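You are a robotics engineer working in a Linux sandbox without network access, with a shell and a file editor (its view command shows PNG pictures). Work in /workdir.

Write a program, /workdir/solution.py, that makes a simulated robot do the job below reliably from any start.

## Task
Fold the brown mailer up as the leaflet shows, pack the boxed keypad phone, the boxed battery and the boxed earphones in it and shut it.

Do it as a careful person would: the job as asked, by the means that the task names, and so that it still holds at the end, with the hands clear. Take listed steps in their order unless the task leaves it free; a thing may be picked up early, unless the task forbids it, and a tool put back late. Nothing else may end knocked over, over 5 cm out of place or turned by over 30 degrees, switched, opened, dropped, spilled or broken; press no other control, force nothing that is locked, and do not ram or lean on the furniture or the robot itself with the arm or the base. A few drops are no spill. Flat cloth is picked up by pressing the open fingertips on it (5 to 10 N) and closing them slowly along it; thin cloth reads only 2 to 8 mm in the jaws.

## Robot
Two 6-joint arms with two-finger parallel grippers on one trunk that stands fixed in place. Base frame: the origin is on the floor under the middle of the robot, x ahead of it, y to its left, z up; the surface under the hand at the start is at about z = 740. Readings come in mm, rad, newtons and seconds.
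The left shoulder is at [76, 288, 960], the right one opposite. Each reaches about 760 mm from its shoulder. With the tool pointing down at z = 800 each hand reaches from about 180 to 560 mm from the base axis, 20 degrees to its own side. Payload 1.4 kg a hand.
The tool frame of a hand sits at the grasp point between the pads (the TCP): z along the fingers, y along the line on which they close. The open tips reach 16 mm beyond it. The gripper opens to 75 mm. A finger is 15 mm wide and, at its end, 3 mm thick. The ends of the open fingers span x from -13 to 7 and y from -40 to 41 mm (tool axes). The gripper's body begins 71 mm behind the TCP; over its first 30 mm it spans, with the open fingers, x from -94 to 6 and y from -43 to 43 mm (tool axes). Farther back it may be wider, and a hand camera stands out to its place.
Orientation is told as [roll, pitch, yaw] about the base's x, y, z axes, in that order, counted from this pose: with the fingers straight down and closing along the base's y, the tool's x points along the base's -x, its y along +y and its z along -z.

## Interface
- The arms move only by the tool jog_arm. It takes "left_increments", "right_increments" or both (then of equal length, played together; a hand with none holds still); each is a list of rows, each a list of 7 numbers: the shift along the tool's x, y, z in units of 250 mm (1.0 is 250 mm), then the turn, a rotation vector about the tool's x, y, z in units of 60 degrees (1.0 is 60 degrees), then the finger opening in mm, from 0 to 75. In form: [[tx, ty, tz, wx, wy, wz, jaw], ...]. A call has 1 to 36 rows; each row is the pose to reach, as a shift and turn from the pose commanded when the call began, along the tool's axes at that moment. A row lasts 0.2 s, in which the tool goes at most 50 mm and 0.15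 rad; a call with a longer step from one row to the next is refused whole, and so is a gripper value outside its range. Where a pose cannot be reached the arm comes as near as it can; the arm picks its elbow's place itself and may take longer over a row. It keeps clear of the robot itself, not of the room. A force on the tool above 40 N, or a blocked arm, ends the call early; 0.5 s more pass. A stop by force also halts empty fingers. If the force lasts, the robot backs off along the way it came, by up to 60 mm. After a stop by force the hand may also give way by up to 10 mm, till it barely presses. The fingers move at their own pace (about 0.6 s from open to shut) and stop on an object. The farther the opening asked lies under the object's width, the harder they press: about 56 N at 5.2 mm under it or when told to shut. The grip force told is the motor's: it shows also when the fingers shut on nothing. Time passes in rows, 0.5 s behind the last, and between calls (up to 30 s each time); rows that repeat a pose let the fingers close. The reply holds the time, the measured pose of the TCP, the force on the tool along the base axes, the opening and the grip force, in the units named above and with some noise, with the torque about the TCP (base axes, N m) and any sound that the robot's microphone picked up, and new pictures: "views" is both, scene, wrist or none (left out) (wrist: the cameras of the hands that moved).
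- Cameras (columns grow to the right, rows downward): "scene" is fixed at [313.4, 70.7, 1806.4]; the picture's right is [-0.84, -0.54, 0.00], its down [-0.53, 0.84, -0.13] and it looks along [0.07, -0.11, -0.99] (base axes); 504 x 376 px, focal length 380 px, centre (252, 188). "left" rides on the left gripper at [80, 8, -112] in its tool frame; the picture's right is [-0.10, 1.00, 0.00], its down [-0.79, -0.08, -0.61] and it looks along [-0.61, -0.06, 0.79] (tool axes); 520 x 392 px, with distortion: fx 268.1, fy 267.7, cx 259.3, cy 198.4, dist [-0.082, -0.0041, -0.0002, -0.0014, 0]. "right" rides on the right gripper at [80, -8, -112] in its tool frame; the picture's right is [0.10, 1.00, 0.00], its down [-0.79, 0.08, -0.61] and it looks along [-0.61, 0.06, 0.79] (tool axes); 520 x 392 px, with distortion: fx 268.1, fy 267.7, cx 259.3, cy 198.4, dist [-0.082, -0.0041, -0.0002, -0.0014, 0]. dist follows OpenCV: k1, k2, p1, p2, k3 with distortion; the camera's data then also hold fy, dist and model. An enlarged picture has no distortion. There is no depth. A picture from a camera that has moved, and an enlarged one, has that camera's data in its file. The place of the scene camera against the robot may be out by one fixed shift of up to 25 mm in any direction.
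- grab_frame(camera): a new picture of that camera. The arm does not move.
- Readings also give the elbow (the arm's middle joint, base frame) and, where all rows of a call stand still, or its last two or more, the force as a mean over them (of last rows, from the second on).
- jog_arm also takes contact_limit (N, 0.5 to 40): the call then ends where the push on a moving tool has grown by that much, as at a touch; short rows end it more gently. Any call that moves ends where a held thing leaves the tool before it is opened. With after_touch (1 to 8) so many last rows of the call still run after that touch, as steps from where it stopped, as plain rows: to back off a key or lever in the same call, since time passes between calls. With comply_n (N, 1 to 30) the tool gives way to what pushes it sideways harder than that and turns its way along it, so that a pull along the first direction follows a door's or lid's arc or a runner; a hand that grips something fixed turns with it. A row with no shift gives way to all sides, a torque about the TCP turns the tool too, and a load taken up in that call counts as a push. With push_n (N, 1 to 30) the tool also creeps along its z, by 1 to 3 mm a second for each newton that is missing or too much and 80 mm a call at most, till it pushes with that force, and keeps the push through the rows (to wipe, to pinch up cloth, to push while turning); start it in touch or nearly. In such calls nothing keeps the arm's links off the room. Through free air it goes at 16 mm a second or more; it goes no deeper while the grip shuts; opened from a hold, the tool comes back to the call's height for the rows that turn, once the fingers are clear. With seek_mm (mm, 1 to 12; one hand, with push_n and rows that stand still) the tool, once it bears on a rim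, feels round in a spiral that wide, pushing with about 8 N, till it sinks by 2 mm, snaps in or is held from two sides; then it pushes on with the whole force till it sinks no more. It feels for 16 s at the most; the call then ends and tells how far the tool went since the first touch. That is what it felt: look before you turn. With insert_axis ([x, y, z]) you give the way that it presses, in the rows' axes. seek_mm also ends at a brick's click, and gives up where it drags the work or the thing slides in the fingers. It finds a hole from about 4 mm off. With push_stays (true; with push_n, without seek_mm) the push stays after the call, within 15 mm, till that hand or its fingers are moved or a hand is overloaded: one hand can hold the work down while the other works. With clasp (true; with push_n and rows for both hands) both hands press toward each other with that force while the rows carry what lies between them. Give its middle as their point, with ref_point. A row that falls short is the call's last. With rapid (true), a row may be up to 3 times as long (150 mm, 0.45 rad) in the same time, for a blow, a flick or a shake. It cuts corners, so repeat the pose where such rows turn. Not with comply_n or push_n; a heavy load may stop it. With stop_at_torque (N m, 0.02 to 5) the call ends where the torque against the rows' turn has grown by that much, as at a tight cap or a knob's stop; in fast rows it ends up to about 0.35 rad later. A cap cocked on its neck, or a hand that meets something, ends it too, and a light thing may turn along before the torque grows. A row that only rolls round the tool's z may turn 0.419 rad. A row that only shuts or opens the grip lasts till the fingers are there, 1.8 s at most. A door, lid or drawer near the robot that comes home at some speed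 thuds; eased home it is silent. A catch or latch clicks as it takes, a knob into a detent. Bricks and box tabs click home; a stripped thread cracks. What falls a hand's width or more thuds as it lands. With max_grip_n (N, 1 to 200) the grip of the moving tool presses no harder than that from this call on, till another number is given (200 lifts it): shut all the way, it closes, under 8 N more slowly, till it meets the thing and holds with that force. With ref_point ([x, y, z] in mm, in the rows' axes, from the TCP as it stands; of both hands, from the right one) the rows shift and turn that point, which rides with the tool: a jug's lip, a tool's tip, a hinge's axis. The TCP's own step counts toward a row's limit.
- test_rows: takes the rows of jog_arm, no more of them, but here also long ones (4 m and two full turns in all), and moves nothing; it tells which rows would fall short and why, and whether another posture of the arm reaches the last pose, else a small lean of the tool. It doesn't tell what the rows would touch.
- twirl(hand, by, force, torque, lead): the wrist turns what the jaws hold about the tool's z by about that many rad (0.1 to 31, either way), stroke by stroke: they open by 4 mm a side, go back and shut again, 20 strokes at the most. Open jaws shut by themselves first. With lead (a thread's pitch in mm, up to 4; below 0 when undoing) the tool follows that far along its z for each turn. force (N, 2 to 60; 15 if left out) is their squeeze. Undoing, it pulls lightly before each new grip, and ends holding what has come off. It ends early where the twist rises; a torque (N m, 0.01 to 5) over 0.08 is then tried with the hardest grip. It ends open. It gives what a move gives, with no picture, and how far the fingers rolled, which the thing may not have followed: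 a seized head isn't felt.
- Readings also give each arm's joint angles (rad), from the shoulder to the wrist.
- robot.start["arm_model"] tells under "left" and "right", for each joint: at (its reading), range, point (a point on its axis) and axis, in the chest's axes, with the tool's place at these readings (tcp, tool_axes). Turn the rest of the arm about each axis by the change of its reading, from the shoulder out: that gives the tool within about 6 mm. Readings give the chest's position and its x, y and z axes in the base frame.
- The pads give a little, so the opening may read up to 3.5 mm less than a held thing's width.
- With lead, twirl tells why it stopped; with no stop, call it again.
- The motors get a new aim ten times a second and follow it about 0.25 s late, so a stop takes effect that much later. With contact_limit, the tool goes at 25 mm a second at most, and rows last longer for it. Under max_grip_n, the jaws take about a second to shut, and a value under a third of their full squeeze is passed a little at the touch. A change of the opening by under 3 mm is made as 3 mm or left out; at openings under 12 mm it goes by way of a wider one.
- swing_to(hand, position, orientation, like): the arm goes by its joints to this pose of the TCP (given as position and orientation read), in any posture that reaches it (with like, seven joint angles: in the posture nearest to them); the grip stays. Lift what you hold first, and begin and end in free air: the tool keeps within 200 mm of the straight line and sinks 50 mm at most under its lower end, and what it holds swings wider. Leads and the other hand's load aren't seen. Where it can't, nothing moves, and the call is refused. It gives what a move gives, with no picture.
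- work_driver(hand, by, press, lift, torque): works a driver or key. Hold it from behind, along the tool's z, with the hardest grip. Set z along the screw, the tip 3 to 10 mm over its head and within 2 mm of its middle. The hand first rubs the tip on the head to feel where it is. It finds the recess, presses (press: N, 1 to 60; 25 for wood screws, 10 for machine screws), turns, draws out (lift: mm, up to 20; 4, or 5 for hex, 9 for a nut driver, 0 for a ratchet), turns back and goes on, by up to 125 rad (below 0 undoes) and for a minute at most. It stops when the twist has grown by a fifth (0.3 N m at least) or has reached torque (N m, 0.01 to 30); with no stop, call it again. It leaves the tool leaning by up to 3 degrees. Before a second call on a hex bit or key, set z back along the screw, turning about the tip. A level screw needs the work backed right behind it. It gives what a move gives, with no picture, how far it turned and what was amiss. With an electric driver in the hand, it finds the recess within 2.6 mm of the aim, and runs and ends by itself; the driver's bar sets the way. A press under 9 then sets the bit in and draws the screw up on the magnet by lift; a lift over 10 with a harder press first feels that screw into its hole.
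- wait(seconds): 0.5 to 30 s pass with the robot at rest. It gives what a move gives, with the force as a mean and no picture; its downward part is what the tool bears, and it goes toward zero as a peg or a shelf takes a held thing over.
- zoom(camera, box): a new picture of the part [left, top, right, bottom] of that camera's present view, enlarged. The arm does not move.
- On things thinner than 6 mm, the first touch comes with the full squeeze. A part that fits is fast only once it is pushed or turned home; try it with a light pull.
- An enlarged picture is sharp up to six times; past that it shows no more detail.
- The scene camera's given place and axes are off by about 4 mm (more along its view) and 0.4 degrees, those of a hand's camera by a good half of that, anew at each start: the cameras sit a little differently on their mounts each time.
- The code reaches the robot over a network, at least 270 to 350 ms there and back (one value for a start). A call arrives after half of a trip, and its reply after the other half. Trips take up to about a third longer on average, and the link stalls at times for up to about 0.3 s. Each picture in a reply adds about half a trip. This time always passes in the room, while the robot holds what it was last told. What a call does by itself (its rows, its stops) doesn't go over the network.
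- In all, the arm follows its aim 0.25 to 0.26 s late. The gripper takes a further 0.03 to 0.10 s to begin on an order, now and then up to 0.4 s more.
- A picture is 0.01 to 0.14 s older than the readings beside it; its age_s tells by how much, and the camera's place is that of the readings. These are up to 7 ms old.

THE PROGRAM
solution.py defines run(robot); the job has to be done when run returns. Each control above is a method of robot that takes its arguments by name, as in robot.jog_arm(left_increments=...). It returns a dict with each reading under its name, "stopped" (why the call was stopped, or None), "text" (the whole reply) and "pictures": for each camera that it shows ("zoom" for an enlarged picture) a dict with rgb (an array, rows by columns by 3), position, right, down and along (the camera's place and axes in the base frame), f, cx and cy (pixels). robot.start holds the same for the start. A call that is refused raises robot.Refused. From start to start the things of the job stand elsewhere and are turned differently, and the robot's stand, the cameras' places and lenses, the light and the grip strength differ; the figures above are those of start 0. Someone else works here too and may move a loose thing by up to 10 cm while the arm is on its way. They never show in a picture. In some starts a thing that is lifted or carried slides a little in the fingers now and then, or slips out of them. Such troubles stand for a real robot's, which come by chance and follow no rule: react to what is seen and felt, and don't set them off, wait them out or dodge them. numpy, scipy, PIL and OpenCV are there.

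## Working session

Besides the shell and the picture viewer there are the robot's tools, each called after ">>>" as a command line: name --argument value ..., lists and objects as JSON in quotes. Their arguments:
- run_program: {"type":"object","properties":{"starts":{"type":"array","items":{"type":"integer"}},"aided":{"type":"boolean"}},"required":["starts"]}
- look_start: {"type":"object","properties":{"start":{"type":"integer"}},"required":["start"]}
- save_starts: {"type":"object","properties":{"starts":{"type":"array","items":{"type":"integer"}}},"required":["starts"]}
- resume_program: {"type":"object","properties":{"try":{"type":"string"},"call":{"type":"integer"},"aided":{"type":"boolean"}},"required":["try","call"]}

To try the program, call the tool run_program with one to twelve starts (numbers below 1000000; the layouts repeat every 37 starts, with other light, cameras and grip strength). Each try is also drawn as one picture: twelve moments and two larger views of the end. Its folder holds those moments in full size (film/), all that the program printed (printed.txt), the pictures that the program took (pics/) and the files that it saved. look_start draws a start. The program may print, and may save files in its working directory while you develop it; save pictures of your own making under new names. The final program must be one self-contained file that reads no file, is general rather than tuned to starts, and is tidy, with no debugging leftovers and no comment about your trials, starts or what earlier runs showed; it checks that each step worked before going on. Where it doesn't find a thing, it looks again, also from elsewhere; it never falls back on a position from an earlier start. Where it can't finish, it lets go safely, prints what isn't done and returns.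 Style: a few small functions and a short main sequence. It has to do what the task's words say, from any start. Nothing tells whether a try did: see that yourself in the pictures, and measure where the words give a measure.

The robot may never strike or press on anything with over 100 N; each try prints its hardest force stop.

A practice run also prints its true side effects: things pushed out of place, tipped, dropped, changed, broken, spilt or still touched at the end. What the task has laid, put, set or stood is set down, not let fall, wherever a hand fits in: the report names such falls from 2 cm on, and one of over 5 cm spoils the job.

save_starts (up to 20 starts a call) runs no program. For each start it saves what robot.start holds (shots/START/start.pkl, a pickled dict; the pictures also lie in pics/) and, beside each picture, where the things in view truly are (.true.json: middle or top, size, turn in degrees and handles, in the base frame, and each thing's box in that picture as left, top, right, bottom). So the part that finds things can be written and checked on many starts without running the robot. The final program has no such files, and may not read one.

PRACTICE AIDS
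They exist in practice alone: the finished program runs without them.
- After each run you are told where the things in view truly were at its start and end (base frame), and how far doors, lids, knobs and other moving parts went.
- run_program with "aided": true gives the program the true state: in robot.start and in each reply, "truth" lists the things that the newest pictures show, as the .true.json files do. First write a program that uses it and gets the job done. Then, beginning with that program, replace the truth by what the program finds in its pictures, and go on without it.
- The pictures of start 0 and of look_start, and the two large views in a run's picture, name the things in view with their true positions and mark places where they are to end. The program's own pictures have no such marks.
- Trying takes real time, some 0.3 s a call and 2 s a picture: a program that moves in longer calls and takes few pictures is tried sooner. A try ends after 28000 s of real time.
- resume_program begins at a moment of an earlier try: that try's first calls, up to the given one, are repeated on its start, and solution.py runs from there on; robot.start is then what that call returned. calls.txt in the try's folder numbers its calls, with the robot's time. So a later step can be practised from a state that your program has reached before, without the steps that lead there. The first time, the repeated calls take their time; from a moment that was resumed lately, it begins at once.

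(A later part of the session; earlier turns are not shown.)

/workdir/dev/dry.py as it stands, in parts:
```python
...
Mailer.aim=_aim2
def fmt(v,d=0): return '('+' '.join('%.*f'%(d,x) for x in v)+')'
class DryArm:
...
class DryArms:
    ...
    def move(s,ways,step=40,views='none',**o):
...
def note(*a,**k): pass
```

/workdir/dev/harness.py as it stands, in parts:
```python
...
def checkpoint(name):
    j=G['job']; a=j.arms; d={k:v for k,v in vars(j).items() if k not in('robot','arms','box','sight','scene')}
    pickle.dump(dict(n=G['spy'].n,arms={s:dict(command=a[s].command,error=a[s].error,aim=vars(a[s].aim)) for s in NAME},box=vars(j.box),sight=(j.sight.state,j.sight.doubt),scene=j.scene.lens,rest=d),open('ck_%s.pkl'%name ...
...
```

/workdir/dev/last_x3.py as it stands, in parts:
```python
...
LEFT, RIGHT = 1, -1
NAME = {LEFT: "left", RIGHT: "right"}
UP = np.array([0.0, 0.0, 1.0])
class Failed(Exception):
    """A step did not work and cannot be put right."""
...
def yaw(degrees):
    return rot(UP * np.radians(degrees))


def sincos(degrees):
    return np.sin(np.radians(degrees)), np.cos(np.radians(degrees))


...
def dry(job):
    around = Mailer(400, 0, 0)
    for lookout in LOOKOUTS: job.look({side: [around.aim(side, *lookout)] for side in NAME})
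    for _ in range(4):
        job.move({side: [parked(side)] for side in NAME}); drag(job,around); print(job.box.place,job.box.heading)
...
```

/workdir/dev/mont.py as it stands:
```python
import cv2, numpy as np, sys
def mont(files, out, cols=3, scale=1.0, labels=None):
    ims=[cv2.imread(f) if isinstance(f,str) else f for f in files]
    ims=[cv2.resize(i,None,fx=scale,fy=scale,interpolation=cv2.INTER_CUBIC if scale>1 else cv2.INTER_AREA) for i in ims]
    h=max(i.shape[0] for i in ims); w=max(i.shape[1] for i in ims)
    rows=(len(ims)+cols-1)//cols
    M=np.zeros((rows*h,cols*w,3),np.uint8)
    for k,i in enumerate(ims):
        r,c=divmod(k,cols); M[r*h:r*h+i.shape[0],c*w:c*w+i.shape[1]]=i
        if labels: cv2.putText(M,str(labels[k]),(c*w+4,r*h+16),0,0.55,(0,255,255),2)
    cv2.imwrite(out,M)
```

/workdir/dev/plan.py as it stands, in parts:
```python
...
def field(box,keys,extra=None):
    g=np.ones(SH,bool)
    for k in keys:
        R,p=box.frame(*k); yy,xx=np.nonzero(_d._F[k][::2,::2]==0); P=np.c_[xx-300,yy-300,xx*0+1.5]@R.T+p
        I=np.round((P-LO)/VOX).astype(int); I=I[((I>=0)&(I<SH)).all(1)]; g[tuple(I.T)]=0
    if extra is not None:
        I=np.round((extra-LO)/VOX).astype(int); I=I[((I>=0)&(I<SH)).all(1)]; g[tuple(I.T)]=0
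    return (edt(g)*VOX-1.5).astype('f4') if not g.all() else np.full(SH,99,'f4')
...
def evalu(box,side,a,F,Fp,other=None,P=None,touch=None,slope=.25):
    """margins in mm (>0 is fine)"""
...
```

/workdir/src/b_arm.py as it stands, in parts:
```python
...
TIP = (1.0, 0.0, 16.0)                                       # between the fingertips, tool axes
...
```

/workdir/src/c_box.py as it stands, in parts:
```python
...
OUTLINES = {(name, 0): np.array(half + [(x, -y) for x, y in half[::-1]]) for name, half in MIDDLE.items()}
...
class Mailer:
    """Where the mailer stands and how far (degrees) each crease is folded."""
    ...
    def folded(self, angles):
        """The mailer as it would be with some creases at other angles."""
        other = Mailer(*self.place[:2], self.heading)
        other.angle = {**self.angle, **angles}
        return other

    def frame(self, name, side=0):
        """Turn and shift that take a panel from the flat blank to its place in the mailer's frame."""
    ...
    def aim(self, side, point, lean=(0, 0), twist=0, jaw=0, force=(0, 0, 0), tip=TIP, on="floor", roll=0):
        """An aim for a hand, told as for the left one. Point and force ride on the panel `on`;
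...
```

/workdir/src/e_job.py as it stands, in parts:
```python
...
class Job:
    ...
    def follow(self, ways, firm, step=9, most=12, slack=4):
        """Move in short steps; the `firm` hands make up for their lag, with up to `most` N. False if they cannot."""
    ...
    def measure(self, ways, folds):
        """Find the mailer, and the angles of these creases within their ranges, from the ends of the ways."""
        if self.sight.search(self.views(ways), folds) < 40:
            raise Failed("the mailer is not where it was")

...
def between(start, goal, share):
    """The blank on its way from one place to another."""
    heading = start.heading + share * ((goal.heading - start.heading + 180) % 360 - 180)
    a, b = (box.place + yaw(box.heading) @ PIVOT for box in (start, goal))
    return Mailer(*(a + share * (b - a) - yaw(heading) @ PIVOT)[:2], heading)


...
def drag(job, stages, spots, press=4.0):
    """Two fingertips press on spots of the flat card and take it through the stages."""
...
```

```bash
cd /workdir && cp src/f_fold.py dev/f_fold_old.py && cat > src/f_fold.py <<'EOF'


# ---------------------------------------------------------------- folding the end walls and their ears

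BACK, FRONT, LID, TUCK = ("back", 0), ("front", 0), ("lid", 0), ("tuck", 0)
END = {BACK: 1, FRONT: -1}
EDGE, HEEL = (4, 0, 16), (-4.5, 0, 16)                       # the shut tips at their straight and their slanted edge
WORK = Mailer(450, -10, 0)


def ear(wall, side):
    return wall[0] + " ear", side


def read(table, angle):
    """The values that a table, with angles in its first column, gives for an angle."""
    angles, *columns = np.transpose(table)
    return [np.interp(angle, angles, column) for column in columns]


def slant(lean, twist):
    """Lean and twist of a hand that comes in from its side, leaning along the line on which it closes."""
    s, c = sincos(twist)
    return (lean * s, -lean * c), twist


def hold(job, side, spot, lean, twist, force, height=30):
    """Aims that set the shut fingers down on the card and press."""
    return [job.box.aim(side, (*spot, z), lean, twist, 0, np.multiply(force, share))
            for z, share in ((height, 0), (14, 0), (5, 0.1), (5, 1))]


def shifted(job, side, aim, *shifts):
    """The aim, without its force, moved by each of these shifts in the mailer's frame."""
    return [replace(aim, point=aim.point + yaw(job.box.heading) @ [x, y * side, z], force=np.zeros(3)) for x, y, z in shifts]


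def rise(job, side, height=30):
    """Aims that ease a hand's pressure and lift it straight up."""
    return shifted(job, side, job.arms[side].aim, (0, 0, 3), (0, 0, height))


def aside(job, side):
    """Where a hand waits, clear of the box and with a view of it."""
    return job.box.aim(side, (-20, 200, 140), (10, -45))


def gate(job, side, twist=-90):
    """Where a hand turns on its way in over the floor, or out."""
    return job.box.aim(side, (-10, 170, 110), (5, -28), twist)


def pin_floor(job, side, force=13):
    """Reach in between the standing walls and hold the floor down."""
    job.move({side: [gate(job, side)] + hold(job, side, (12, 40), (12, -22), -90, (0, -2, -force))}, 30)


def leave_floor(job, side):
    job.move({side: rise(job, side, 70) + [gate(job, side)]})


def survey(job, folds):
    job.measure({side: [aside(job, side)] for side in NAME}, folds)


def scrape(job, side, flap, x, edge, peak, push=8):
    """Lift a flat flap by the friction of one pad on its cut edge."""
    def pad(angle, out=0, push=0, lift=0, z=0.5):
        box = job.box.folded({(flap, side): angle})
        return box.aim(side, (x, edge + out, z), (0, -8), 0, 56, (0, -push, lift), (1, 28, 16), flap)
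    job.move({side: [pad(0, 8, z=50), pad(0, 8, z=8)]}, 25)
    job.move({side: [pad(0, 8, 0, -1), pad(0, 8, 0, -3), pad(0, 8, 0, -3), pad(0, 3, 1, -2), pad(0, 0, 2, -2)]
              + [pad(0, 0, push, lift) for lift in np.arange(-2, 1.1, 0.5)]}, 4)
    job.move({side: [pad(angle, 0, push, 1) for angle in np.linspace(5, peak, 5)]}, 3)
    job.move({side: [pad(peak, 0, 1, 1), pad(peak - 5, 12), pad(peak / 2, 25)]}, 10)


def loosen_ear(job, wall):
    """Bend a wall's left ear off the table, so that a finger fits under it."""
    end, flap = END[wall], ear(wall, LEFT)
    for _ in range(4):
        if job.box.angle[flap] > 8:
            return
        job.move({RIGHT: hold(job, RIGHT, (15 * end + 15, 48), (10, -20), -90, (0, -3, -17))}, 25)
        scrape(job, LEFT, flap[0], 83 * end, 149.5, 48)
        job.measure({LEFT: [job.box.aim(LEFT, (70 * end - 10, 190, 70), (5, -35), 10, 75)]}, {flap: (0, 45)})
        job.move({RIGHT: rise(job, RIGHT)})
    raise Failed("an ear does not come off the table")


PRIES = {                                   # wall's angle, finger's y and z on the wall, its lean, twist and roll
    BACK: [(0, 100, 3, 66, 35, 0), (3, 98, 2, 66, 35, 0), (10, 94, 0, 66, 35, 0), (20, 91, -2, 68, 30, 8),
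           (40, 90, -3, 72, 20, 20), (64, 90, -3, 74, 12, 33)],
    FRONT: [(0, 100, 3, 66, 30, 0), (3, 98, 2, 66, 30, 0), (10, 93, 0, 66, 28, 0), (20, 92, -2, 66, 28, 0),
            (40, 91, -3, 66, 28, 0), (60, 90, -3, 63, 32, 0), (85, 90, -3, 58, 38, 0)]}


def pry(job, wall):
    """Wedge the lower one of the open fingers under the ear and raise the wall on it."""
    end, table = END[wall], PRIES[wall]
    peak, rest = table[-1][0], table[-1][0] / 2
    outer, inner = (112, 84) if wall == BACK else (107, 97)

    def finger(angle, push=0, lift=0, x=outer, out=0, up=0):
        y, z, lean, twist, roll = read(table, angle)
        return job.box.folded({wall: angle}).aim(LEFT, (x * end, y + out, z + up), *slant(lean, twist), 75,
                                                 (0, -push, lift), (3, 37.5, 16), wall[0], -roll)
    holder = (hold(job, RIGHT, (10, 15), (15, -25), -90, (2, -3, -18)) if wall == BACK else
              hold(job, RIGHT, (5, 28), (12, -27), -95, (-1.5, -4, -17)))
    job.move({LEFT: [job.box.aim(LEFT, (inner * end, 175, 30), *slant(50, 20), 75, tip=(3, 37.5, 16)),
                     finger(0, x=inner, out=70, up=17), finger(0, x=inner, out=60, up=3)], RIGHT: holder}, 25)
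    job.move({LEFT: [finger(0, 0, -0.5, inner + 3, 45), finger(0, 1, 0, 104, 20, 1), finger(0, 2, -0.5, out=3), finger(0, 4)]}, 6)
    job.move({LEFT: [finger(3, 4, 5)]}, 3); note('3', LEFT)
    job.follow({LEFT: [finger(row[0], 3 if row[0] < 30 or wall == BACK else 1, 5) for row in table[2:]]}, [LEFT], most=9); note('pried', LEFT)
    job.move({LEFT: [finger(0.77 * peak, lift=1.5), finger(rest, up=-3), finger(rest, x=inner + 10, out=80)]}, 12)
    job.measure({LEFT: [job.box.aim(LEFT, (65 * end, 200, 65), (10, -48), 10, 75), job.box.aim(LEFT, (30 * end + 10, 185, 135), (15, -35), 5)]},
                {wall: (0, 70), ear(wall, LEFT): (0, 90)})
    job.move({RIGHT: rise(job, RIGHT)})


def behind_wing(job, angle, push=0, y=108, off=0):
    """The left hand's shut fingers behind the lid's wing, with the back wall at this angle."""
    lean, twist, z = read([(30, 77, 15, -24), (55, 76, 8, -14), (75, 72, 0, -8), (95, 66, -6, -4), (115, 58, -8, -3), (130, 50, -6, -3)], angle)
    return job.box.folded({BACK: angle}).aim(LEFT, (184, y, z - off), *slant(lean, twist), 0, (-push / 4, 0, push), EDGE, "back")


def iron_back(job):
    """Press the leaning back wall nearly flat onto the floor."""
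    def finger(angle, push=0, off=0):
        return job.box.folded({BACK: angle}).aim(RIGHT, (114, 25, -2 - off), (-15, -15), -90, 0, (0, 0, 0), TIP, "back")
    def pressing(angle, force):
        return replace(finger(angle), force=yaw(job.box.heading) @ [-0.2 * force, 0, -force])
    job.move({RIGHT: shifted(job, RIGHT, job.arms[RIGHT].aim, (0, 0, 3), (0, 15, 30), (40, 40, 70))
              + [job.box.aim(RIGHT, (70, 150, 110), (-5, -22), -60), finger(130, off=45)]}, 30); note('round', LEFT, RIGHT)
    job.move({RIGHT: [finger(130, off=6)]}, 15)
    job.follow({RIGHT: [pressing(138, 5), pressing(150, 9), pressing(160, 12), pressing(168, 14)]}, [RIGHT], step=12, most=17, slack=7); note('ironed', RIGHT)
    job.move({RIGHT: [pressing(150, 4), finger(130), finger(130, off=45), job.box.aim(RIGHT, (70, 170, 130), (-5, -22), -60), aside(job, RIGHT)]}, 25); note('left', LEFT)


def push_back(job):
    """Bend the back wall forward by the lid's wing and let it spring back; if it stands half way, iron it too."""
    rest = job.box.angle[BACK]
    firm, peak = rest >= 55, 132 if rest >= 55 else 122

    def holder(angle):
        lean, force = read([(55, 18, 16), (75, 28, 14), (95, 38, 11), (120, 47, 9)], angle)
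        return (hold(job, RIGHT, (10, 157), (5, -28), 0, (1, -3, -16)) if firm else
                hold(job, RIGHT, (-30, 22), (lean, -10), -90, (2.3, 0, -force)))
    job.move({LEFT: [behind_wing(job, rest, 0, 200, -15), behind_wing(job, rest, 0, 175)], RIGHT: holder(0)}, 25)
    job.move({LEFT: [behind_wing(job, rest, off=2), behind_wing(job, rest + 10, 0.5)]}, 12)
    angles = np.linspace(rest + 25, peak, 5)
    job.follow({LEFT: [behind_wing(job, angle, 2) for angle in angles], RIGHT: [holder(angle)[-1] for angle in angles]},
               [LEFT], step=18, most=5, slack=6); note('peak', LEFT, RIGHT)
    if firm:
        iron_back(job)
    rest = 85 if firm else 62
    angles = np.linspace(peak, rest, 5)[1:]
    ways = {LEFT: [behind_wing(job, angle, 2 * (angle - rest) / (peak - rest)) for angle in angles]
            + [behind_wing(job, rest, off=5), behind_wing(job, rest, 0, 180, 5)]}
    job.move(ways if firm else {**ways, RIGHT: [holder(angle)[-1] for angle in angles]}, 20)
    if firm:
        survey(job, {BACK: (55, 110), **{ear(BACK, side): (-50, 40) for side in NAME}})
    else:
        job.measure({LEFT: [job.box.aim(LEFT, (40, 210, 150), (10, -45), 10), job.box.aim(LEFT, (-30, 190, 170), (20, -35), 25)]}, {BACK: (15, 110)})
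        job.move({RIGHT: rise(job, RIGHT)})


def push_front(job):
    """Ride up the front wall with the fingers' slanted edge and press it nearly flat onto the floor."""
    def finger(angle, off=0, share=1, y=65):
        lean, twist, down = read([(45, 36, 55, 0.5), (80, 32, 18, 0.5), (100, 15, 0, 6), (125, 10, 0, 6), (150, 18, 0, 1), (175, 22, 0, 1)], angle)
        s, c = sincos(max(135 - lean - angle, 0))
        return job.box.folded({FRONT: angle}).aim(LEFT, (-122 + 20 * c, y, -20 * s - off), (lean, -22), twist, 0,
                                                  np.array([down, 0, 4.5]) * share, HEEL, "front")

    def holder(angle):
        pull, force = read([(40, 1, 16), (90, 1.5, 16), (120, 1, 16), (150, 0.5, 9), (170, 0, 9)], angle)
        return hold(job, RIGHT, (30, 25), (15, -22), -95, (-pull, -3, -force))
    rest, peak = job.box.angle[FRONT], 178
    job.move({LEFT: [finger(rest + 10, 25, 0, 170), finger(rest, 10, 0, 130)], RIGHT: holder(rest)}, 25)
    job.move({LEFT: [finger(rest, 8, 0), finger(rest + 10, 0, 0.3)]}, 10)
    angles = np.linspace(rest + 25, peak, 8)
    job.follow({LEFT: [finger(angle) for angle in angles], RIGHT: [holder(angle)[-1] for angle in angles]}, [LEFT], step=12, most=11, slack=6); note('peak', LEFT, RIGHT)
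    job.move({LEFT: [finger(angle, 0, (angle - 90) / (peak - 90)) for angle in np.linspace(peak, 90, 5)[1:]]
              + [finger(90, 15, 0), finger(90, 15, 0, 170)]}, 15)
    job.move({RIGHT: rise(job, RIGHT, 12) + [job.box.aim(RIGHT, (0, 60, 70), (16, -18), -92), gate(job, RIGHT)]})
    survey(job, {FRONT: (30, 110), **{ear(FRONT, side): (-50, 40) for side in NAME}})


def raise_wall(job, wall):
    """Stand an end wall up. Card springs back by half, so it has to be bent nearly flat onto the floor."""
    for _ in range(7):
        if job.box.angle[wall] > 82:
            return
        if job.box.angle[wall] < 18:
            loosen_ear(job, wall)
            pry(job, wall)
        else:
            (push_back if wall == BACK else push_front)(job)
    raise Failed("the %s wall does not stay up" % wall[0])


def centre(job):
    """Slide the box to the work place by its flat side flaps."""
    box = job.box
    for _ in range(4):
        if np.linalg.norm(box.place - WORK.place) < 15 and abs(box.heading) < 5:
            return
        drag(job, [between(box, WORK, share) for share in np.linspace(0, 1, 5)], {side: (-25, 190 * side, 0) for side in NAME})
        survey(job, {})
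    raise Failed("the mailer does not slide to the work place")


def bend(job, side, fold, spot, postures, force, lead=25, way=(0, 1, 0.25)):
    """Push a panel at a spot with the shut fingers, up to the last angle of their postures, and let it spring back.
    The postures are rows of angle, lean and twist; the fingers come and go along `way`."""
    def finger(angle, push=0):
        *lean, twist = read(postures, angle)
        return job.box.folded({fold: angle}).aim(side, (*spot, -4), lean, twist, 0, (0, 0, push), EDGE, fold[0])
    rest, peak = job.box.angle[fold], postures[-1][0]
    first, after = finger(rest - lead), max(0.55 * peak, rest)
    job.move({side: shifted(job, side, first, np.multiply(way, 70) + 50 * UP, np.multiply(way, 40))})
    job.move({side: [first]}, 12); note('at', side)
    job.follow({side: [finger(angle, force) for angle in np.linspace(min(rest + 15, peak), peak, 8)]}, [side], step=16, most=3 * force, slack=5); note('peak', side)
    job.move({side: [finger(peak + share * (after - peak), force * (1 - share)) for share in (0.3, 0.65, 1)]
              + shifted(job, side, finger(after - 4), np.multiply(way, 15), np.multiply(way, 80) + 20 * UP)}, 15); note('off', side)
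    job.box.angle[fold] = after


EAR_STROKES = [                             # wall, the ear's angle below which the stroke is needed, postures
    (BACK, 40, [(-62, 0, -55, -45), (-38, 8, -55, -30), (0, 15, -55, -15), (40, 15, -55, 0), (70, 15, -55, 15), (100, 22, -49, 30)]),
    (BACK, 72, [(25, 8, -48, -120), (60, 20, -48, -120), (90, 15, -48, -105), (125, 15, -47, -100), (160, 25, -45, -90)]),
    (FRONT, 72, [(0, 30, -40, -75), (70, 30, -40, -60), (110, 18, -44, -65), (160, 2, -46, -75)])]


def fold_ears(job, side):
    """Swing both ears of a side in between the walls."""
    ears = [ear(wall, side) for wall in END]
    for _ in range(3):
        pin_floor(job, -side)
        for wall, below, postures in EAR_STROKES:
            if job.box.angle[ear(wall, side)] < below:
                bend(job, side, ear(wall, side), (74 * END[wall], 139), postures, 1.5, 25 + 5 * END[wall])
        leave_floor(job, -side)
        survey(job, {**{flap: (-40, 110) for flap in ears}, **{wall: (60, 100) for wall in END}})
        if min(job.box.angle[flap] for flap in ears) >= 72:
            return
    raise Failed("the ears do not stay in")
EOF
cat > dev/x12.py <<'EOF'
def main(job):
    raise_wall(job, BACK); checkpoint('back')
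    centre(job)
    raise_wall(job, FRONT); checkpoint('front')
    for side in NAME: fold_ears(job, side)
    checkpoint('ears')
def PRE(job):
    job.box.angle.update({BACK:57,('back ear',1):25}); job.arms.state=dict(job.box.angle); job.move({LEFT:[aside(job,LEFT)],RIGHT:[job.box.aim(RIGHT,(-30,22,30),(18,-10),-90)]})
def d1(job):
    push_back(job)
def d2(job):
    job.box.angle.update({BACK:90,LID:3,('back ear',1):-35,('back ear',-1):-35}); job.arms.state=dict(job.box.angle); job.move({s:[aside(job,s)] for s in NAME})
    loosen_ear.__globals__['x']=0
    job.box.angle['front ear',1]=20
    pry(job,FRONT); job.box.angle[FRONT]=42; job.arms.state=dict(job.box.angle); push_front(job)
def d3(job):
    job.box.angle.update({BACK:90,FRONT:91,LID:3,**{ear(w,s):-35 for w in END for s in NAME}}); job.arms.state=dict(job.box.angle); job.move({s:[aside(job,s)] for s in NAME})
    try: fold_ears(job,LEFT)
    except Failed: pass
RESUME=('033_start30','half')
EOF
./dry x12 at=400,-10,0 f=d1; echo; ./dry x12 at=445,-10,0 f=d2; echo; ./dry x12 at=445,-10,0 f=d3
```

```text
iron_back:133 r m-0.11[4:q4+0]
iron_back:135 r m0.02[0:far+0]
iron_back:136 r.fing-bac=-34@3 r.fing-lid=-19@3 r.body-lid=1@3
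iron_back:137 r m-0.11[2:q4+0] r.fing-bac=-27@0 r.fing-lid=-14@0
push_back:160 l m0.15[5:q4+0]
rows 128 aims 34

d2:12 r.body-lid=0@0 r.body-tuc=1@0 r.body-wR=6@0
pry:110 r.body-wR=-7@0 r.body-lid=-14@0 r.body-tuc=-13@0 r.arm-tuc=-4@0
pry:113 l m0.13[0:q4+0]
pry:114 l m0.19[0:q4+0] l.tip-feL=-5@2
pry:118 r.arm-tuc=7@1
push_front:180 l m0.14[0:trunk+0] r.arm-tuc=-9@0 r.body-lid=0@0
push_front:183 gap27[8,15]@7 r.body-lid=2@0 r.arm-tuc=-7@0 r.body-fro=-0@3 l.tip-fro=-5@7
push_front:186 r.body-lid=1@1 r.arm-tuc=-8@1
rows 164 aims 48

d3:17 r.body-lid=0@0 r.body-tuc=1@0 r.body-wR=6@0
pin_floor:55 r.arm-tuc=-6@1
bend:222 l m0.12[0:far+0]
bend:223 l.tip-beL=-13@0
bend:224 l.tip-beL=-14@0
bend:222 l m0.03[0:q6+0]
bend:223 l m0.18[0:q6+0] l.tip-beL=-14@0
bend:224 l.tip-beL=-11@0 l.body-wL=6@7
bend:223 l.tip-feL=-5@0
leave_floor:59 r.arm-tuc=-6@1
rows 215 aims 59
```

```bash
cd /workdir && cat > dev/p2.py <<'EOF'
from plan import *
box=Mailer(447,-8,0); box.angle.update({BACK:92,LID:3,FRONT:92,**{ear(w,s):83 for w in END for s in NAME}})
F=field(box,[k for k in OUTLINES if k!=('floor',0)])
res=[]
for g in itertools.product((-10,0,10,20,30),(25,40,55),(5,12,18,24,30),(-30,-22,-14,-6),(-120,-105,-90,-75,-60)):
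    a=box.aim(RIGHT,(g[0],g[1],4),g[2:4],g[4],0,(0,-2,-15))
    m=evalu(box,RIGHT,a,F,None); res.append((min(m.values()),g,min(m,key=m.get),m))
res.sort(key=lambda r:-r[0])
for r in res[:25]: print('%.1f'%r[0],r[1],r[2],{k:round(float(v)) for k,v in r[3].items()})
print('iron')
for c in (400,370):
  box=Mailer(c,-10,0)
  res=[]
  for g in itertools.product((15,30,45),(-20,-15,-10,-5),(-30,-22,-15,-8),(-105,-90,-75,-60)):
    ms=[]
    for ang,f,dz in ((130,0,35),(130,1,0),(160,14,0)):
        b=box.folded({BACK:ang}); a=b.aim(RIGHT,(114,g[0],-2),g[1:3],g[3],0,on='back'); a=replace(a,point=a.point+dz*UP,force=np.array([-.2*f,0,-f]))
        key=(c,ang)
        if key not in globals().setdefault('FF',{}): FF[key]=field(b,[k for k in OUTLINES if k not in(BACK,LID)]),field(b,[BACK,LID])
        m=evalu(b,RIGHT,a,*FF[key],other=box.folded({BACK:132}).aim(LEFT,(184,108,-3),*slant(50,-6),0,(0,0,0),EDGE,'back')); ms.append((min(m.values()),min(m,key=m.get),ang))
    res.append((min(ms),g))
  res.sort(key=lambda r:-r[0][0])
  for r in res[:8]: print(c,'%.1f'%r[0][0],r[0][1:],r[1])
EOF
cd dev && time python p2.py
```

```text
-11.0 (-10, 25, 24, -22, -90) card {'card': -11, 'table': 10, 'joint': 51, 'dq': 6, 'arm': -4, 'trunk': 127}
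-11.0 (-10, 25, 24, -14, -90) card {'card': -11, 'table': 9, 'joint': 58, 'dq': 13, 'arm': -9, 'trunk': 130}
-11.0 (-10, 25, 30, -30, -60) card {'card': -11, 'table': 8, 'joint': 43, 'dq': -3, 'arm': -10, 'trunk': 98}
-11.0 (-10, 25, 30, -14, -75) card {'card': -11, 'table': 10, 'joint': 54, 'dq': 10, 'arm': -7, 'trunk': 121}
-11.0 (-10, 40, 12, -14, -120) card {'card': -11, 'table': 8, 'joint': 29, 'dq': 18, 'arm': -10, 'trunk': 118}
-11.0 (-10, 40, 24, -22, -90) card {'card': -11, 'table': 10, 'joint': 48, 'dq': 5, 'arm': -4, 'trunk': 127}
-11.0 (-10, 40, 24, -14, -90) card {'card': -11, 'table': 9, 'joint': 55, 'dq': 13, 'arm': -9, 'trunk': 130}
-11.0 (-10, 40, 30, -30, -60) card {'card': -11, 'table': 8, 'joint': 41, 'dq': -3, 'arm': -10, 'trunk': 97}
-11.0 (-10, 40, 30, -14, -75) card {'card': -11, 'table': 10, 'joint': 51, 'dq': 9, 'arm': -7, 'trunk': 120}
-11.0 (-10, 55, 24, -22, -90) card {'card': -11, 'table': 10, 'joint': 46, 'dq': 5, 'arm': -4, 'trunk': 126}
-11.0 (-10, 55, 24, -14, -90) card {'card': -11, 'table': 9, 'joint': 52, 'dq': 12, 'arm': -6, 'trunk': 130}
-11.0 (-10, 55, 30, -14, -75) card {'card': -11, 'table': 10, 'joint': 48, 'dq': 8, 'arm': -7, 'trunk': 120}
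-11.6 (-10, 40, 30, -22, -60) arm {'card': -11, 'table': 9, 'joint': 46, 'dq': 3, 'arm': -12, 'trunk': 102}
-11.6 (-10, 55, 30, -22, -60) arm {'card': -11, 'table': 9, 'joint': 44, 'dq': 2, 'arm': -12, 'trunk': 101}
-11.9 (-10, 25, 30, -22, -60) arm {'card': -11, 'table': 9, 'joint': 49, 'dq': 3, 'arm': -12, 'trunk': 103}
-13.5 (-10, 25, 5, -30, -120) card {'card': -14, 'table': 10, 'joint': 27, 'dq': 12}
-13.5 (-10, 25, 5, -30, -105) card {'card': -14, 'table': 10, 'joint': 42, 'dq': 16}
-13.5 (-10, 25, 5, -30, -60) card {'card': -14, 'table': 10, 'joint': 59, 'dq': 18}
-13.5 (-10, 25, 5, -22, -120) card {'card': -14, 'table': 10, 'joint': 28, 'dq': 18}
-13.5 (-10, 25, 5, -22, -60) card {'card': -14, 'table': 11, 'joint': 53, 'dq': 18}
-13.5 (-10, 25, 5, -14, -60) card {'card': -14, 'table': 10, 'joint': 46, 'dq': 18}
-13.5 (-10, 25, 5, -6, -120) card {'card': -14, 'table': 8, 'joint': 31, 'dq': 16}
-13.5 (-10, 25, 5, -6, -60) card {'card': -14, 'table': 10, 'joint': 37, 'dq': 18}
-13.5 (-10, 25, 12, -30, -120) card {'card': -14, 'table': 9, 'joint': 29, 'dq': 5}
-13.5 (-10, 25, 12, -30, -105) card {'card': -14, 'table': 10, 'joint': 44, 'dq': 8}
iron
400 18.7 ('dq', 160) (45, -10, -22, -75)
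400 18.7 ('joint', 130) (45, -15, -30, -90)
400 18.6 ('dq', 160) (45, -5, -15, -60)
400 18.6 ('dq', 160) (45, -5, -15, -75)
400 18.5 ('dq', 160) (30, -15, -30, -90)
400 18.4 ('dq', 160) (30, -10, -30, -75)
400 18.4 ('dq', 160) (30, -10, -22, -75)
400 18.4 ('dq', 160) (30, -10, -22, -90)
370 19.6 ('dq', 160) (45, -15, -30, -90)
370 19.6 ('dq', 160) (45, -10, -22, -60)
370 19.5 ('dq', 160) (45, -10, -22, -75)
370 19.5 ('dq', 160) (45, -5, -8, -75)
370 19.5 ('dq', 160) (45, -5, -15, -75)
370 19.5 ('dq', 160) (45, -10, -15, -90)
370 19.5 ('own', 130) (45, -15, -22, -105)
370 19.3 ('joint', 130) (45, -10, -15, -75)
real	0m6.142s
user	0m5.570s
sys	0m0.776s
```

```bash
cd /workdir && python - <<'EOF'
import re
s=open('src/f_fold.py').read()
a=s.index('def pin_floor'); b=s.index('def survey')
s=s[:a]+'''def hold_front(job, side, force=13):
    """Pinch the front wall, stand it upright and press the box down by it."""
    def grip(angle, z, jaw, force=0):
        x = -59 - 50 * sincos(angle)[1]
        return job.box.aim(side, (x, 48, z), (0, -22), -90, jaw, (0, -0.15 * force, -force))
    rest = job.box.angle[FRONT]
    job.move({side: [gate(job, side), grip(rest, 95, 44)]})
    job.move({side: [grip(rest, 38, 44)]}, 20)
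    job.move({side: [grip(90, 38, 20)] + [grip(90, 38, 0)] * 4 + [grip(90, 38, 0, force)]})
    job.box.angle[FRONT] = 90


def let_go(job, side, jaw=36):
    """Ease a hand's pressure, open it, and lift it out."""
    eased, up = shifted(job, side, job.arms[side].aim, (0, 0, 1), (0, 10, 60))
    job.move({side: [eased] * 2 + [replace(eased, jaw=jaw)] * 4 + [replace(up, jaw=jaw), gate(job, side)]}, 25)


'''+s[b:]
s=s.replace("pin_floor(job, -side)","hold_front(job, -side)").replace("leave_floor(job, -side)","let_go(job, -side)")
a=s.index('def iron_back'); b=s.index('def push_back')
s=s[:a]+'''def iron_back(job):
    """Press the leaning back wall nearly flat onto the floor."""
    def finger(angle, force=0, up=0):
        aim = job.box.folded({BACK: angle}).aim(RIGHT, (114, 30, -2), (-10, -22), -85, on="back")
        return replace(aim, point=aim.point + up * UP, force=yaw(job.box.heading) @ [-0.2 * force, 0, -force])
    beside = job.box.aim(RIGHT, (45, 160, 100), (0, -28), -60)
    job.move({RIGHT: shifted(job, RIGHT, job.arms[RIGHT].aim, (0, 0, 3), (0, 15, 30)) + [beside, finger(115, up=25)]}, 30); note('round', LEFT, RIGHT)
    job.move({RIGHT: [finger(128)]}, 15)
    job.follow({RIGHT: [finger(138, 5), finger(150, 9), finger(160, 12), finger(168, 14)]}, [RIGHT], step=12, most=17, slack=7); note('ironed', RIGHT)
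    job.move({RIGHT: [finger(150, 4), finger(128), finger(115, up=25), beside, aside(job, RIGHT)]}, 25); note('left', LEFT)


'''+s[b:]
s=s.replace('''    holder = (hold(job, RIGHT, (10, 15), (15, -25), -90, (2, -3, -18)) if wall == BACK else
              hold(job, RIGHT, (5, 28), (12, -27), -95, (-1.5, -4, -17)))
''','''    holder = (hold(job, RIGHT, (10, 15), (15, -25), -90, (2, -3, -18)) if wall == BACK else
              hold(job, RIGHT, (5, 28), (14, -27), -95, (-1.5, -4, -17)))
''')
s=s.replace('''        job.move({RIGHT: hold(job, RIGHT, (15 * end + 15, 48), (10, -20), -90, (0, -3, -17))}, 25)''','''        job.move({RIGHT: hold(job, RIGHT, (15 * end + 15, 48), (14, -22), -90, (0, -3, -17))}, 25)''')
s=s.replace('''    for _ in range(7):
        if job.box.angle[wall] > 82:''','''    job.move({RIGHT: [gate(job, RIGHT)]})
    for _ in range(7):
        if job.box.angle[wall] > 82:''')
open('src/f_fold.py','w').write(s)

s=open('dev/dry.py').read()
s=s.replace("def fmt(v,d=0)","""_rep=replace
def replace(a,**k):
    r=_rep(a,**k); r.state=getattr(a,'state',None); return r
def fmt(v,d=0)""",1)
open('dev/dry.py','w').write(s)
EOF
cat > src/g_sides.py <<'EOF'


# ---------------------------------------------------------------- the double side walls

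def rolled(job, side, outer, curl):
    """The mailer with a side's outer wall at an angle and its two further creases curled by so much in all."""
    rim = min(0.7 * curl, 90)
    return job.box.folded({("outer", side): outer, ("rim", side): rim, ("inner", side): curl - rim})


def lift_side(job, side):
    """Bend a side flap off the table by the friction of one pad on its cut edge."""
    def pad(angle, out=0, push=0, lift=0, z=0.5):
        box = rolled(job, side, angle, min(angle, 20))
        return box.aim(side, (-30, 229 + out, z), (angle / 3, -8 - angle / 3), 0, 56, (0, -push, lift), (1, 28, 16), "inner")
    job.move({side: [pad(0, 8, z=50), pad(0, 8, z=8)]}, 25)
    job.move({side: [pad(0, 8, 0, -1), pad(0, 8, 0, -3), pad(0, 8, 0, -3), pad(0, 3, 1, -2), pad(0, 0, 2, -2)]
              + [pad(0, 0, 7, lift) for lift in np.arange(-2, 1.1, 0.5)]
              + [pad(angle, 0, push, 1.2) for angle, push in ((3, 6), (10, 5), (20, 4), (35, 3), (60, 2.5))]}, 4); note('lifted', side, -side)
    job.move({side: [pad(45, 0, 1, 0.5), pad(30, 3), pad(25, 25)]}, 10)
    job.measure({side: [aside(job, side)]}, {("outer", side): (0, 60), ("rim", side): (0, 15)})


def square_back(job, side):
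    """Nudge the back wall upright, till its ears stand on the floor."""
    def finger(angle, push=0, y=112):
        return job.box.folded({BACK: angle}).aim(side, (172, y, -4), (0, -58), -5, 0, (0, 0, push), EDGE, "back")
    rest = job.box.angle[BACK]
    job.move({side: [finger(rest - 10, y=185)]})
    job.move({side: [finger(rest - 10)]}, 20)
    job.follow({side: [finger(rest + 3, 0.5), finger(99, 1.5)]}, [side], most=3); note('square', side, -side)
    job.move({side: [finger(85), finger(85, y=185)]}, 15); note('off', side)
    job.box.angle[BACK] = 90


def roll_side(job, side):
    """Stand the outer wall up, curl the inner one down inside it and pinch them till the tabs are in their slots."""
    def finger(outer, curl, lean, jaw=0, inward=0, down=0, y=214, z=-1.5):
        aim = rolled(job, side, outer, curl).aim(side, (-22, y, z), (22, lean), 0, jaw, tip=(1, -jaw / 2, 16), on="inner")
        return replace(aim, force=yaw(job.box.heading) @ [0, -inward * side, -down])
    rest = job.box.angle["outer", side]
    job.move({side: [finger(rest, 10, -50, y=260, z=-18)]})
    job.move({side: [finger(rest, 10, -55, z=-18)]}, 12); note('under', side)
    for way in ((rest + 15, 15, -55, 0, 0.7, -0.8, 214, -6), (70, 20, -55, 0, 1.2, -0.4), (88, 25, -50, 0, 1.7, 0), (90, 50, -40, 20, 1.8, 1.5),
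                (90, 75, -25, 52, 1.2, 2.5), (90, 90, -15, 58, 0.5, 2.8)):
        job.follow({side: [finger(*way)]}, [side], step=15, most=5, slack=5); note('%d %d'%way[:2], side)
    for curl, lean, jaw, down in ((105, -8, 56, 2.7), (120, -3, 51, 2.4), (130, 0, 46, 2.2), (140, 0, 40, 1.8), (150, 0, 34, 1.5), (160, 0, 27, 1), (170, 0, 19, 0.7), (178, 0, 13, 0.5)):
        job.follow({side: [finger(90, curl, lean, jaw, 0, down, z=0)]}, [side], step=15, most=5, slack=4); note('%d'%curl, side)
    job.move({side: [finger(90, 180, 0, 6, z=2)] * 4}, views='both'); note('pinch', side)
    job.move({side: [finger(90, 180, 0, 30, z=-10)] * 3}); note('open', side)
    job.move({side: rise(job, side, 80)}); note('up', side)
EOF
cat >> dev/x12.py <<'EOF'
def d4(job):
    job.box.angle.update({BACK:92,FRONT:88,LID:3,**{ear(w,s):83 for w in END for s in NAME}}); job.arms.state=dict(job.box.angle); job.move({s:[aside(job,s)] for s in NAME})
    hold_front(job,RIGHT); square_back(job,LEFT); job.box.angle[BACK]=92; lift_side(job,LEFT); roll_side(job,LEFT); let_go(job,RIGHT)
EOF
./dry x12 at=400,-10,0 f=d1; echo;  ./dry x12 at=445,-10,0 f=d3; echo; ./dry x12 at=445,-10,0 f=d4
```

```text
push_back:168 l m0.15[5:q4+0] l.fing-wL=-25@0
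rows 124 aims 33

d3:17 r.body-lid=0@0 r.body-tuc=1@0 r.body-wR=6@0
hold_front:61 r.tip-fro=-9@1
bend:231 l m0.12[0:far+0]
bend:232 l.tip-beL=-13@0
bend:233 l.tip-beL=-14@0
bend:231 l m0.03[0:q6+0]
bend:232 l m0.18[0:q6+0] l.tip-beL=-14@0
bend:233 l.tip-beL=-11@0 l.body-wL=6@7
bend:232 l.tip-feL=-10@0
let_go:68 r.tip-fro=-10@0
rows 226 aims 68

d4:22 r.body-lid=-6@0 r.body-tuc=-5@0 r.body-wR=5@0
hold_front:61 r.tip-fro=-8@1
square_back:29 l m0.12[0:far+0]
square_back:30 l m0.16[0:far+0]
roll_side:46 l.body-tuc=7@4 l.body-wL=6@4 l.body-lid=7@5
roll_side:48 l.body-wL=7@0 gap27[9,15]@2
roll_side:49 l.tip-feL=-5@0 l.fing-rL=-50@0
roll_side:51 l.body-tuc=5@1
let_go:68 r.tip-fro=-10@0
rows 222 aims 73
```

```bash
cd /workdir && sed -i 's/(25, 8, -48, -120), (60, 20, -48, -120)/(25, 10, -48, -114), (60, 20, -48, -114)/' src/f_fold.py && sed -i 's/finger(rest - 10, y=185)\]})/finger(rest - 10, y=175)]})/' src/g_sides.py && ./mk x12 && grep -n "^60\b" runs/033_start30/calls.txt | head -2
```

```text
60:60 145.7 s jog_arm
```

>>> resume_program --try "033_start30" --call 60 --aided true

```text
start 30: the program ran to its end; ended at 204 s after 29 calls; force stops 0; side effects: post mailer left dust is still touched; picture: runs/040_start30/film.png
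truly, at the start (base frame, mm): brown mailer middle [409.0, -78.0, 741.0], turned -84.0 degrees; boxed keypad phone middle [569.0, 327.0, 749.0], turned 131.0 degrees; brown mailer inside top [413.0, -78.0, 743.0], turned -84.0 degrees; boxed battery middle [599.0, -274.0, 748.0], turned 30.0 degrees; boxed earphones middle [608.0, -383.0, 748.0], turned -61.0 degrees; brown mailer left front ear middle [308.0, 34.0, 741.0], turned to -0.0 degrees (shut 90.0, open 0.0); brown mailer left outer wall middle [396.0, 51.0, 741.0], turned to -0.0 degrees (shut 90.0, open 0.0); brown mailer left wall top middle [393.0, 86.0, 741.0], turned to 0.0 degrees (shut 90.0, open 0.0); brown mailer left inner wall middle [390.0, 120.0, 741.0], turned to 0.0 degrees (shut 90.0, open 0.0); brown mailer front wall middle [319.0, -87.0, 741.0], turned to 0.0 degrees (shut 90.0, open 0.0); brown mailer left back ear middle [486.0, 51.0, 741.0], turned to 0.0 degrees (shut 90.0, open 0.0); brown mailer back wall middle [499.0, -70.0, 741.0], turned to -0.0 degrees (shut 90.0, open 0.0); brown mailer right front ear middle [332.0, -208.0, 741.0], turned to -0.0 degrees (shut 90.0, open 0.0); brown mailer right outer wall middle [421.0, -208.0, 741.0], turned to -0.0 degrees (shut 90.0, open 0.0); brown mailer left lid wing middle [577.0, 49.0, 741.0], turned to 0.0 degrees (shut 90.0, open 0.0); brown mailer right inner wall middle [428.0, -277.0, 741.0], turned to 0.0 degrees (shut 90.0, open 0.0)
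truly, at the end (base frame, mm): brown mailer middle [346.0, -177.0, 749.0], turned -7.0 degrees; boxed keypad phone middle [569.0, 324.0, 749.0], turned 132.0 degrees; brown mailer inside top [346.0, -173.0, 750.0], turned -7.0 degrees; boxed battery middle [599.0, -274.0, 748.0], turned 30.0 degrees; boxed earphones middle [608.0, -383.0, 748.0], turned -61.0 degrees; brown mailer right wall top middle [510.0, -197.0, 749.0], turned to 0.6 degrees (shut 90.0, open 0.0); brown mailer right outer wall middle [475.0, -193.0, 749.0], turned to -0.0 degrees (shut 90.0, open 0.0); brown mailer right front ear middle [455.0, -279.0, 761.0], turned to 1.0 degrees (shut 90.0, open 0.0); brown mailer right inner wall middle [544.0, -201.0, 750.0], turned to -0.0 degrees (shut 90.0, open 0.0); brown mailer left lid wing middle [252.0, -32.0, 837.0], turned to -0.1 degrees (shut 90.0, open 0.0); brown mailer right back ear middle [476.0, -115.0, 765.0], turned to -0.6 degrees (shut 90.0, open 0.0); brown mailer left back ear middle [235.0, -90.0, 768.0], turned to 11.5 degrees (shut 90.0, open 0.0); brown mailer front wall middle [335.0, -265.0, 760.0], turned to 0.1 degrees (shut 90.0, open 0.0); brown mailer lid middle [362.0, -46.0, 837.0], turned to 0.4 degrees (shut 90.0, open 0.0); brown mailer right lid wing middle [471.0, -59.0, 838.0], turned to -0.3 degrees (shut 90.0, open 0.0); brown mailer back wall middle [355.0, -99.0, 767.0], turned to 59.6 degrees (shut 90.0, open 0.0)
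truly, parts that move: brown mailer left front ear turns from 90 (shut) to 0 (open) degrees: -0 at the start, -0 to -0 on the way, 0 at the end; brown mailer left outer wall turns from 90 (shut) to 0 (open) degrees: -0 at the start, -6 to -0 on the way, -0.1 at the end; brown mailer left wall top turns from 90 (shut) to 0 (open) degrees: 0 at the start, 0 to 4.2 on the way, 1.9 at the end; brown mailer left inner wall turns from 90 (shut) to 0 (open) degrees: 0 at the start, 0 to 0.4 on the way, 0.4 at the end; brown mailer front wall turns from 90 (shut) to 0 (open) degrees: 0 at the start, 0 to 0.1 on the way, 0.1 at the end; brown mailer left back ear turns from 90 (shut) to 0 (open) degrees: 0 at the start, 0 to 37 on the way, 11.5 at the end; brown mailer back wall turns from 90 (shut) to 0 (open) degrees: -0 at the start, -0 to 116.7 on the way, 59.6 at the end; brown mailer right front ear turns from 90 (shut) to 0 (open) degrees: -0 at the start, -0 to 1.4 on the way, 1 at the end
74 peak l(-21 108 96) F(-1.4 0.4 -0.8) r(10 156 0) F(0.8 -1.6 -12.7) M(414 -15) h-2 t1 wL=5.4 beL=5 oL=-2.9 feR=1.3 rL=1.9 lid=5.1
75 round l(-22 108 96) F(-1.2 0.2 -0.8) r(39 30 81) F(-0.5 0.4 -0.8) M(348 -22) h37 t0 wL=1.4 lid=-0.1 beL=11.5 bac=64.2 oL=-0
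85 ironed r(2 33 13) F(-0.3 -0.1 -1.0) M(347 -37) h45 t0 bac=60.4
86 left l(-23 108 96) F(-1.1 0.4 -0.5)  
88  see 100 (363.5 -69.0) 45.0 /(347 -37) 45 bac=90.8/60.4 beL=24.9/11.5 beR=45.3/-0.6
== checkpoint back 88 t=199
  ! 89 left hand out of reach row 8 (row 8: the arm would meet the robot's body; short by 14.0 mm and 0.0 rad)
FAILED an arm met something unforeseen
```

```bash
cd /workdir && python - <<'EOF'
s=open('src/f_fold.py').read()
a=s.index('def behind_wing'); b=s.index('def push_front')
s=s[:a]+'''BACK_PUSH = [                               # wall's angle, finger's place on the blank, its lean and twist, its push
    (30, 184, 108, -24, 20, -74, 15, 2), (55, 184, 108, -14, 11, -75, 8, 2), (75, 184, 108, -8, 0, -72, 0, 2),
    (95, 184, 108, -4, -7, -66, -6, 2), (122, 184, 108, -3, -8, -54, -8, 2), (132, 150, 69, -3, -8, -38, -35, 3),
    (142, 114, 30, -3, -8, -24, -70, 5), (155, 114, 30, -3, -8, -24, -70, 10), (170, 114, 30, -3, -8, -24, -70, 14)]


def push_back(job):
    """Bend the back wall forward by the lid's wing and let it spring back. Once it stands half way,
    the other hand holds a side flap instead of the floor, and the finger slides down onto the wall and irons it."""
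    rest = job.box.angle[BACK]
    peak, after = (170, 85) if rest > 52 else (122, 62)

    def finger(angle, share=0, out=0, off=0):
        x, y, z, *lean, twist, push = read(BACK_PUSH, angle)
        return job.box.folded({BACK: angle}).aim(LEFT, (x, y + out, z - off), lean, twist, 0,
                                                 np.array([-0.25, 0, 1]) * push * share, EDGE, "back")

    def holder(angle):
        lean, force = read([(55, 18, 16), (75, 28, 14), (95, 38, 11), (120, 47, 9)], angle)
        return (hold(job, RIGHT, (10, 157), (5, -28), 0, (1, -3, -16)) if peak > 130 else
                hold(job, RIGHT, (-30, 22), (lean, -10), -90, (2.3, 0, -force)))
    angles = [row[0] for row in BACK_PUSH if rest + 15 < row[0] <= peak]
    job.move({LEFT: [finger(rest, out=92, off=-15), finger(rest, out=67)], RIGHT: holder(0)}, 25)
    job.move({LEFT: [finger(rest, off=2), finger(rest + 10, 0.25)]}, 12)
    for angle in angles:
        job.follow({LEFT: [finger(angle, 1)], RIGHT: holder(angle)[-1:]}, [LEFT], step=18, most=3 + read(BACK_PUSH, angle)[-1], slack=7); note('%d'%angle, LEFT, RIGHT)
    angles = [angle for angle in angles[-2::-1] if angle > after] + [after]
    job.move({LEFT: [finger(angle, 0.4 * (angle > after)) for angle in angles] + [finger(after, off=5), finger(after, out=72, off=5)],
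              RIGHT: [holder(angle)[-1] for angle in angles]}, 20)
    job.measure({LEFT: [job.box.aim(LEFT, (40, 210, 150), (10, -45), 10), job.box.aim(LEFT, (-30, 190, 170), (20, -35), 25)]},
                {BACK: (15, 110), **{ear(BACK, side): (-50, 40) for side in NAME}})
    job.move({RIGHT: rise(job, RIGHT)})


'''+s[b:]
open('src/f_fold.py','w').write(s)
EOF
./dry x12 at=400,-10,0 f=d1; ./dry x12 at=360,-10,0 f=d1; ./mk x12
```

```text
push_back:157 l m0.15[7:q4+0]
rows 105 aims 26
rows 105 aims 26
```

>>> resume_program --try "033_start30" --call 60 --aided true

```text
start 30: the program ran to its end; ended at 242 s after 43 calls; force stops 0; side effects: none; picture: runs/041_start30/film.png
truly, at the start (base frame, mm): brown mailer middle [409.0, -78.0, 741.0], turned -84.0 degrees; boxed keypad phone middle [569.0, 327.0, 749.0], turned 131.0 degrees; brown mailer inside top [413.0, -78.0, 743.0], turned -84.0 degrees; boxed battery middle [599.0, -274.0, 748.0], turned 30.0 degrees; boxed earphones middle [608.0, -383.0, 748.0], turned -61.0 degrees; brown mailer left front ear middle [308.0, 34.0, 741.0], turned to -0.0 degrees (shut 90.0, open 0.0); brown mailer left outer wall middle [396.0, 51.0, 741.0], turned to -0.0 degrees (shut 90.0, open 0.0); brown mailer left wall top middle [393.0, 86.0, 741.0], turned to 0.0 degrees (shut 90.0, open 0.0); brown mailer left inner wall middle [390.0, 120.0, 741.0], turned to 0.0 degrees (shut 90.0, open 0.0); brown mailer front wall middle [319.0, -87.0, 741.0], turned to 0.0 degrees (shut 90.0, open 0.0); brown mailer left back ear middle [486.0, 51.0, 741.0], turned to 0.0 degrees (shut 90.0, open 0.0); brown mailer back wall middle [499.0, -70.0, 741.0], turned to -0.0 degrees (shut 90.0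, open 0.0); brown mailer right front ear middle [332.0, -208.0, 741.0], turned to -0.0 degrees (shut 90.0, open 0.0); brown mailer right outer wall middle [421.0, -208.0, 741.0], turned to -0.0 degrees (shut 90.0, open 0.0); brown mailer left lid wing middle [577.0, 49.0, 741.0], turned to 0.0 degrees (shut 90.0, open 0.0); brown mailer right inner wall middle [428.0, -277.0, 741.0], turned to 0.0 degrees (shut 90.0, open 0.0)
truly, at the end (base frame, mm): brown mailer middle [449.0, -14.0, 741.0], turned -94.0 degrees; boxed keypad phone middle [569.0, 324.0, 749.0], turned 132.0 degrees; brown mailer inside top [453.0, -15.0, 743.0], turned -94.0 degrees; boxed battery middle [599.0, -274.0, 748.0], turned 30.0 degrees; boxed earphones middle [608.0, -383.0, 748.0], turned -61.0 degrees; brown mailer right lid wing middle [525.0, -131.0, 860.0], turned to 0.0 degrees (shut 90.0, open 0.0); brown mailer left inner wall middle [463.0, 184.0, 741.0], turned to 0.1 degrees (shut 90.0, open 0.0); brown mailer left lid wing middle [542.0, 89.0, 860.0], turned to -0.0 degrees (shut 90.0, open 0.0); brown mailer right inner wall middle [434.0, -213.0, 742.0], turned to 0.0 degrees (shut 90.0, open 0.0); brown mailer left wall top middle [461.0, 150.0, 742.0], turned to -0.1 degrees (shut 90.0, open 0.0); brown mailer right wall top middle [436.0, -179.0, 742.0], turned to -0.1 degrees (shut 90.0, open 0.0); brown mailer right back ear middle [510.0, -140.0, 770.0], turned to -11.5 degrees (shut 90.0, open 0.0); brown mailer left outer wall middle [458.0, 115.0, 742.0], turned to 0.0 degrees (shut 90.0, open 0.0); brown mailer right outer wall middle [439.0, -144.0, 742.0], turned to 0.0 degrees (shut 90.0, open 0.0); brown mailer left back ear middle [526.0, 101.0, 770.0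], turned to -7.6 degrees (shut 90.0, open 0.0); brown mailer left front ear middle [369.0, 113.0, 742.0], turned to 0.0 degrees (shut 90.0, open 0.0)
truly, parts that move: brown mailer left front ear turns from 90 (shut) to 0 (open) degrees: -0 at the start, -0 to -0 on the way, 0 at the end; brown mailer left outer wall turns from 90 (shut) to 0 (open) degrees: -0 at the start, -6 to 0.1 on the way, 0 at the end; brown mailer left wall top turns from 90 (shut) to 0 (open) degrees: 0 at the start, -0.1 to 2.7 on the way, -0.1 at the end; brown mailer left inner wall turns from 90 (shut) to 0 (open) degrees: 0 at the start, 0 to 1.1 on the way, 0.1 at the end; brown mailer front wall turns from 90 (shut) to 0 (open) degrees: 0 at the start, 0 to 0.1 on the way, 0.1 at the end; brown mailer left back ear turns from 90 (shut) to 0 (open) degrees: 0 at the start, -28.5 to 13.9 on the way, -7.6 at the end; brown mailer back wall turns from 90 (shut) to 0 (open) degrees: -0 at the start, -0 to 148.6 on the way, 86.8 at the end; brown mailer right front ear turns from 90 (shut) to 0 (open) degrees: -0 at the start, -0 to 1.4 on the way, 1.1 at the end
65 75 l(98 108 119) F(-1.4 -0.2 -0.0) r(10 156 1) F(0.8 -1.7 -12.8) M(415 -16) h-3 t1 wL=3 oR=1.1 beL=13.9 feR=1.4 lid=1
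68 95 l(56 107 126) F(-0.9 -0.1 -0.3) r(10 156 0) F(0.8 -1.6 -12.8) M(414 -16) h-3 t0 oR=-0.1
72 122 l(-2 107 111) F(-1.2 -0.3 -1.3) r(10 156 0) F(0.8 -1.6 -12.7) M(414 -15) h-2 t1 wL=5.3 oR=1.4 oL=-6 lid=5.2 rL=2.7
76 132 l(1 69 70) F(-1.1 -0.1 -1.4) r(10 156 0) F(0.8 -1.6 -12.7)  wL=1.5 beL=4 oL=-2.6 bac=130.7
80 142 l(22 29 39) F(-1.3 -2.8 -6.0) r(10 156 0) F(0.8 -1.6 -12.7) M(414 -15) h-2 t0 bac=137.1 beR=-4.2 lid=1.3 beL=-3.6 oL=0
84 155 l(12 27 28) F(-4.7 -0.1 -8.7) r(10 156 1) F(0.8 -1.5 -12.6) M(406 -15) h1 t0 bac=143.2 beR=-14.2 beL=-15.4
88 170 l(11 27 22) F(-2.8 -1.0 -18.7) r(10 155 1) F(0.8 -1.5 -12.6)  bac=148.6 beR=-28.3 beL=-28.5
90  see 159 (391.4 -12.9) 1.3 /(404 -15) 1 bac=86.8/86.8 beL=-10.0/-7.6 beR=-12.5/-11.5
== checkpoint back 91 t=200
94  see 118 (410.3 -9.7) 2.2 /(415 -14) 0 
97  see 195 (420.4 -11.8) -2.9 /(432 -15) -3 
100  see 227 (430.4 -12.8) -4.8 /(442 -16) -5 
103  see 239 (436.2 -11.2) -4.0 /(449 -14) -4 
FAILED the mailer does not slide to the work place
```

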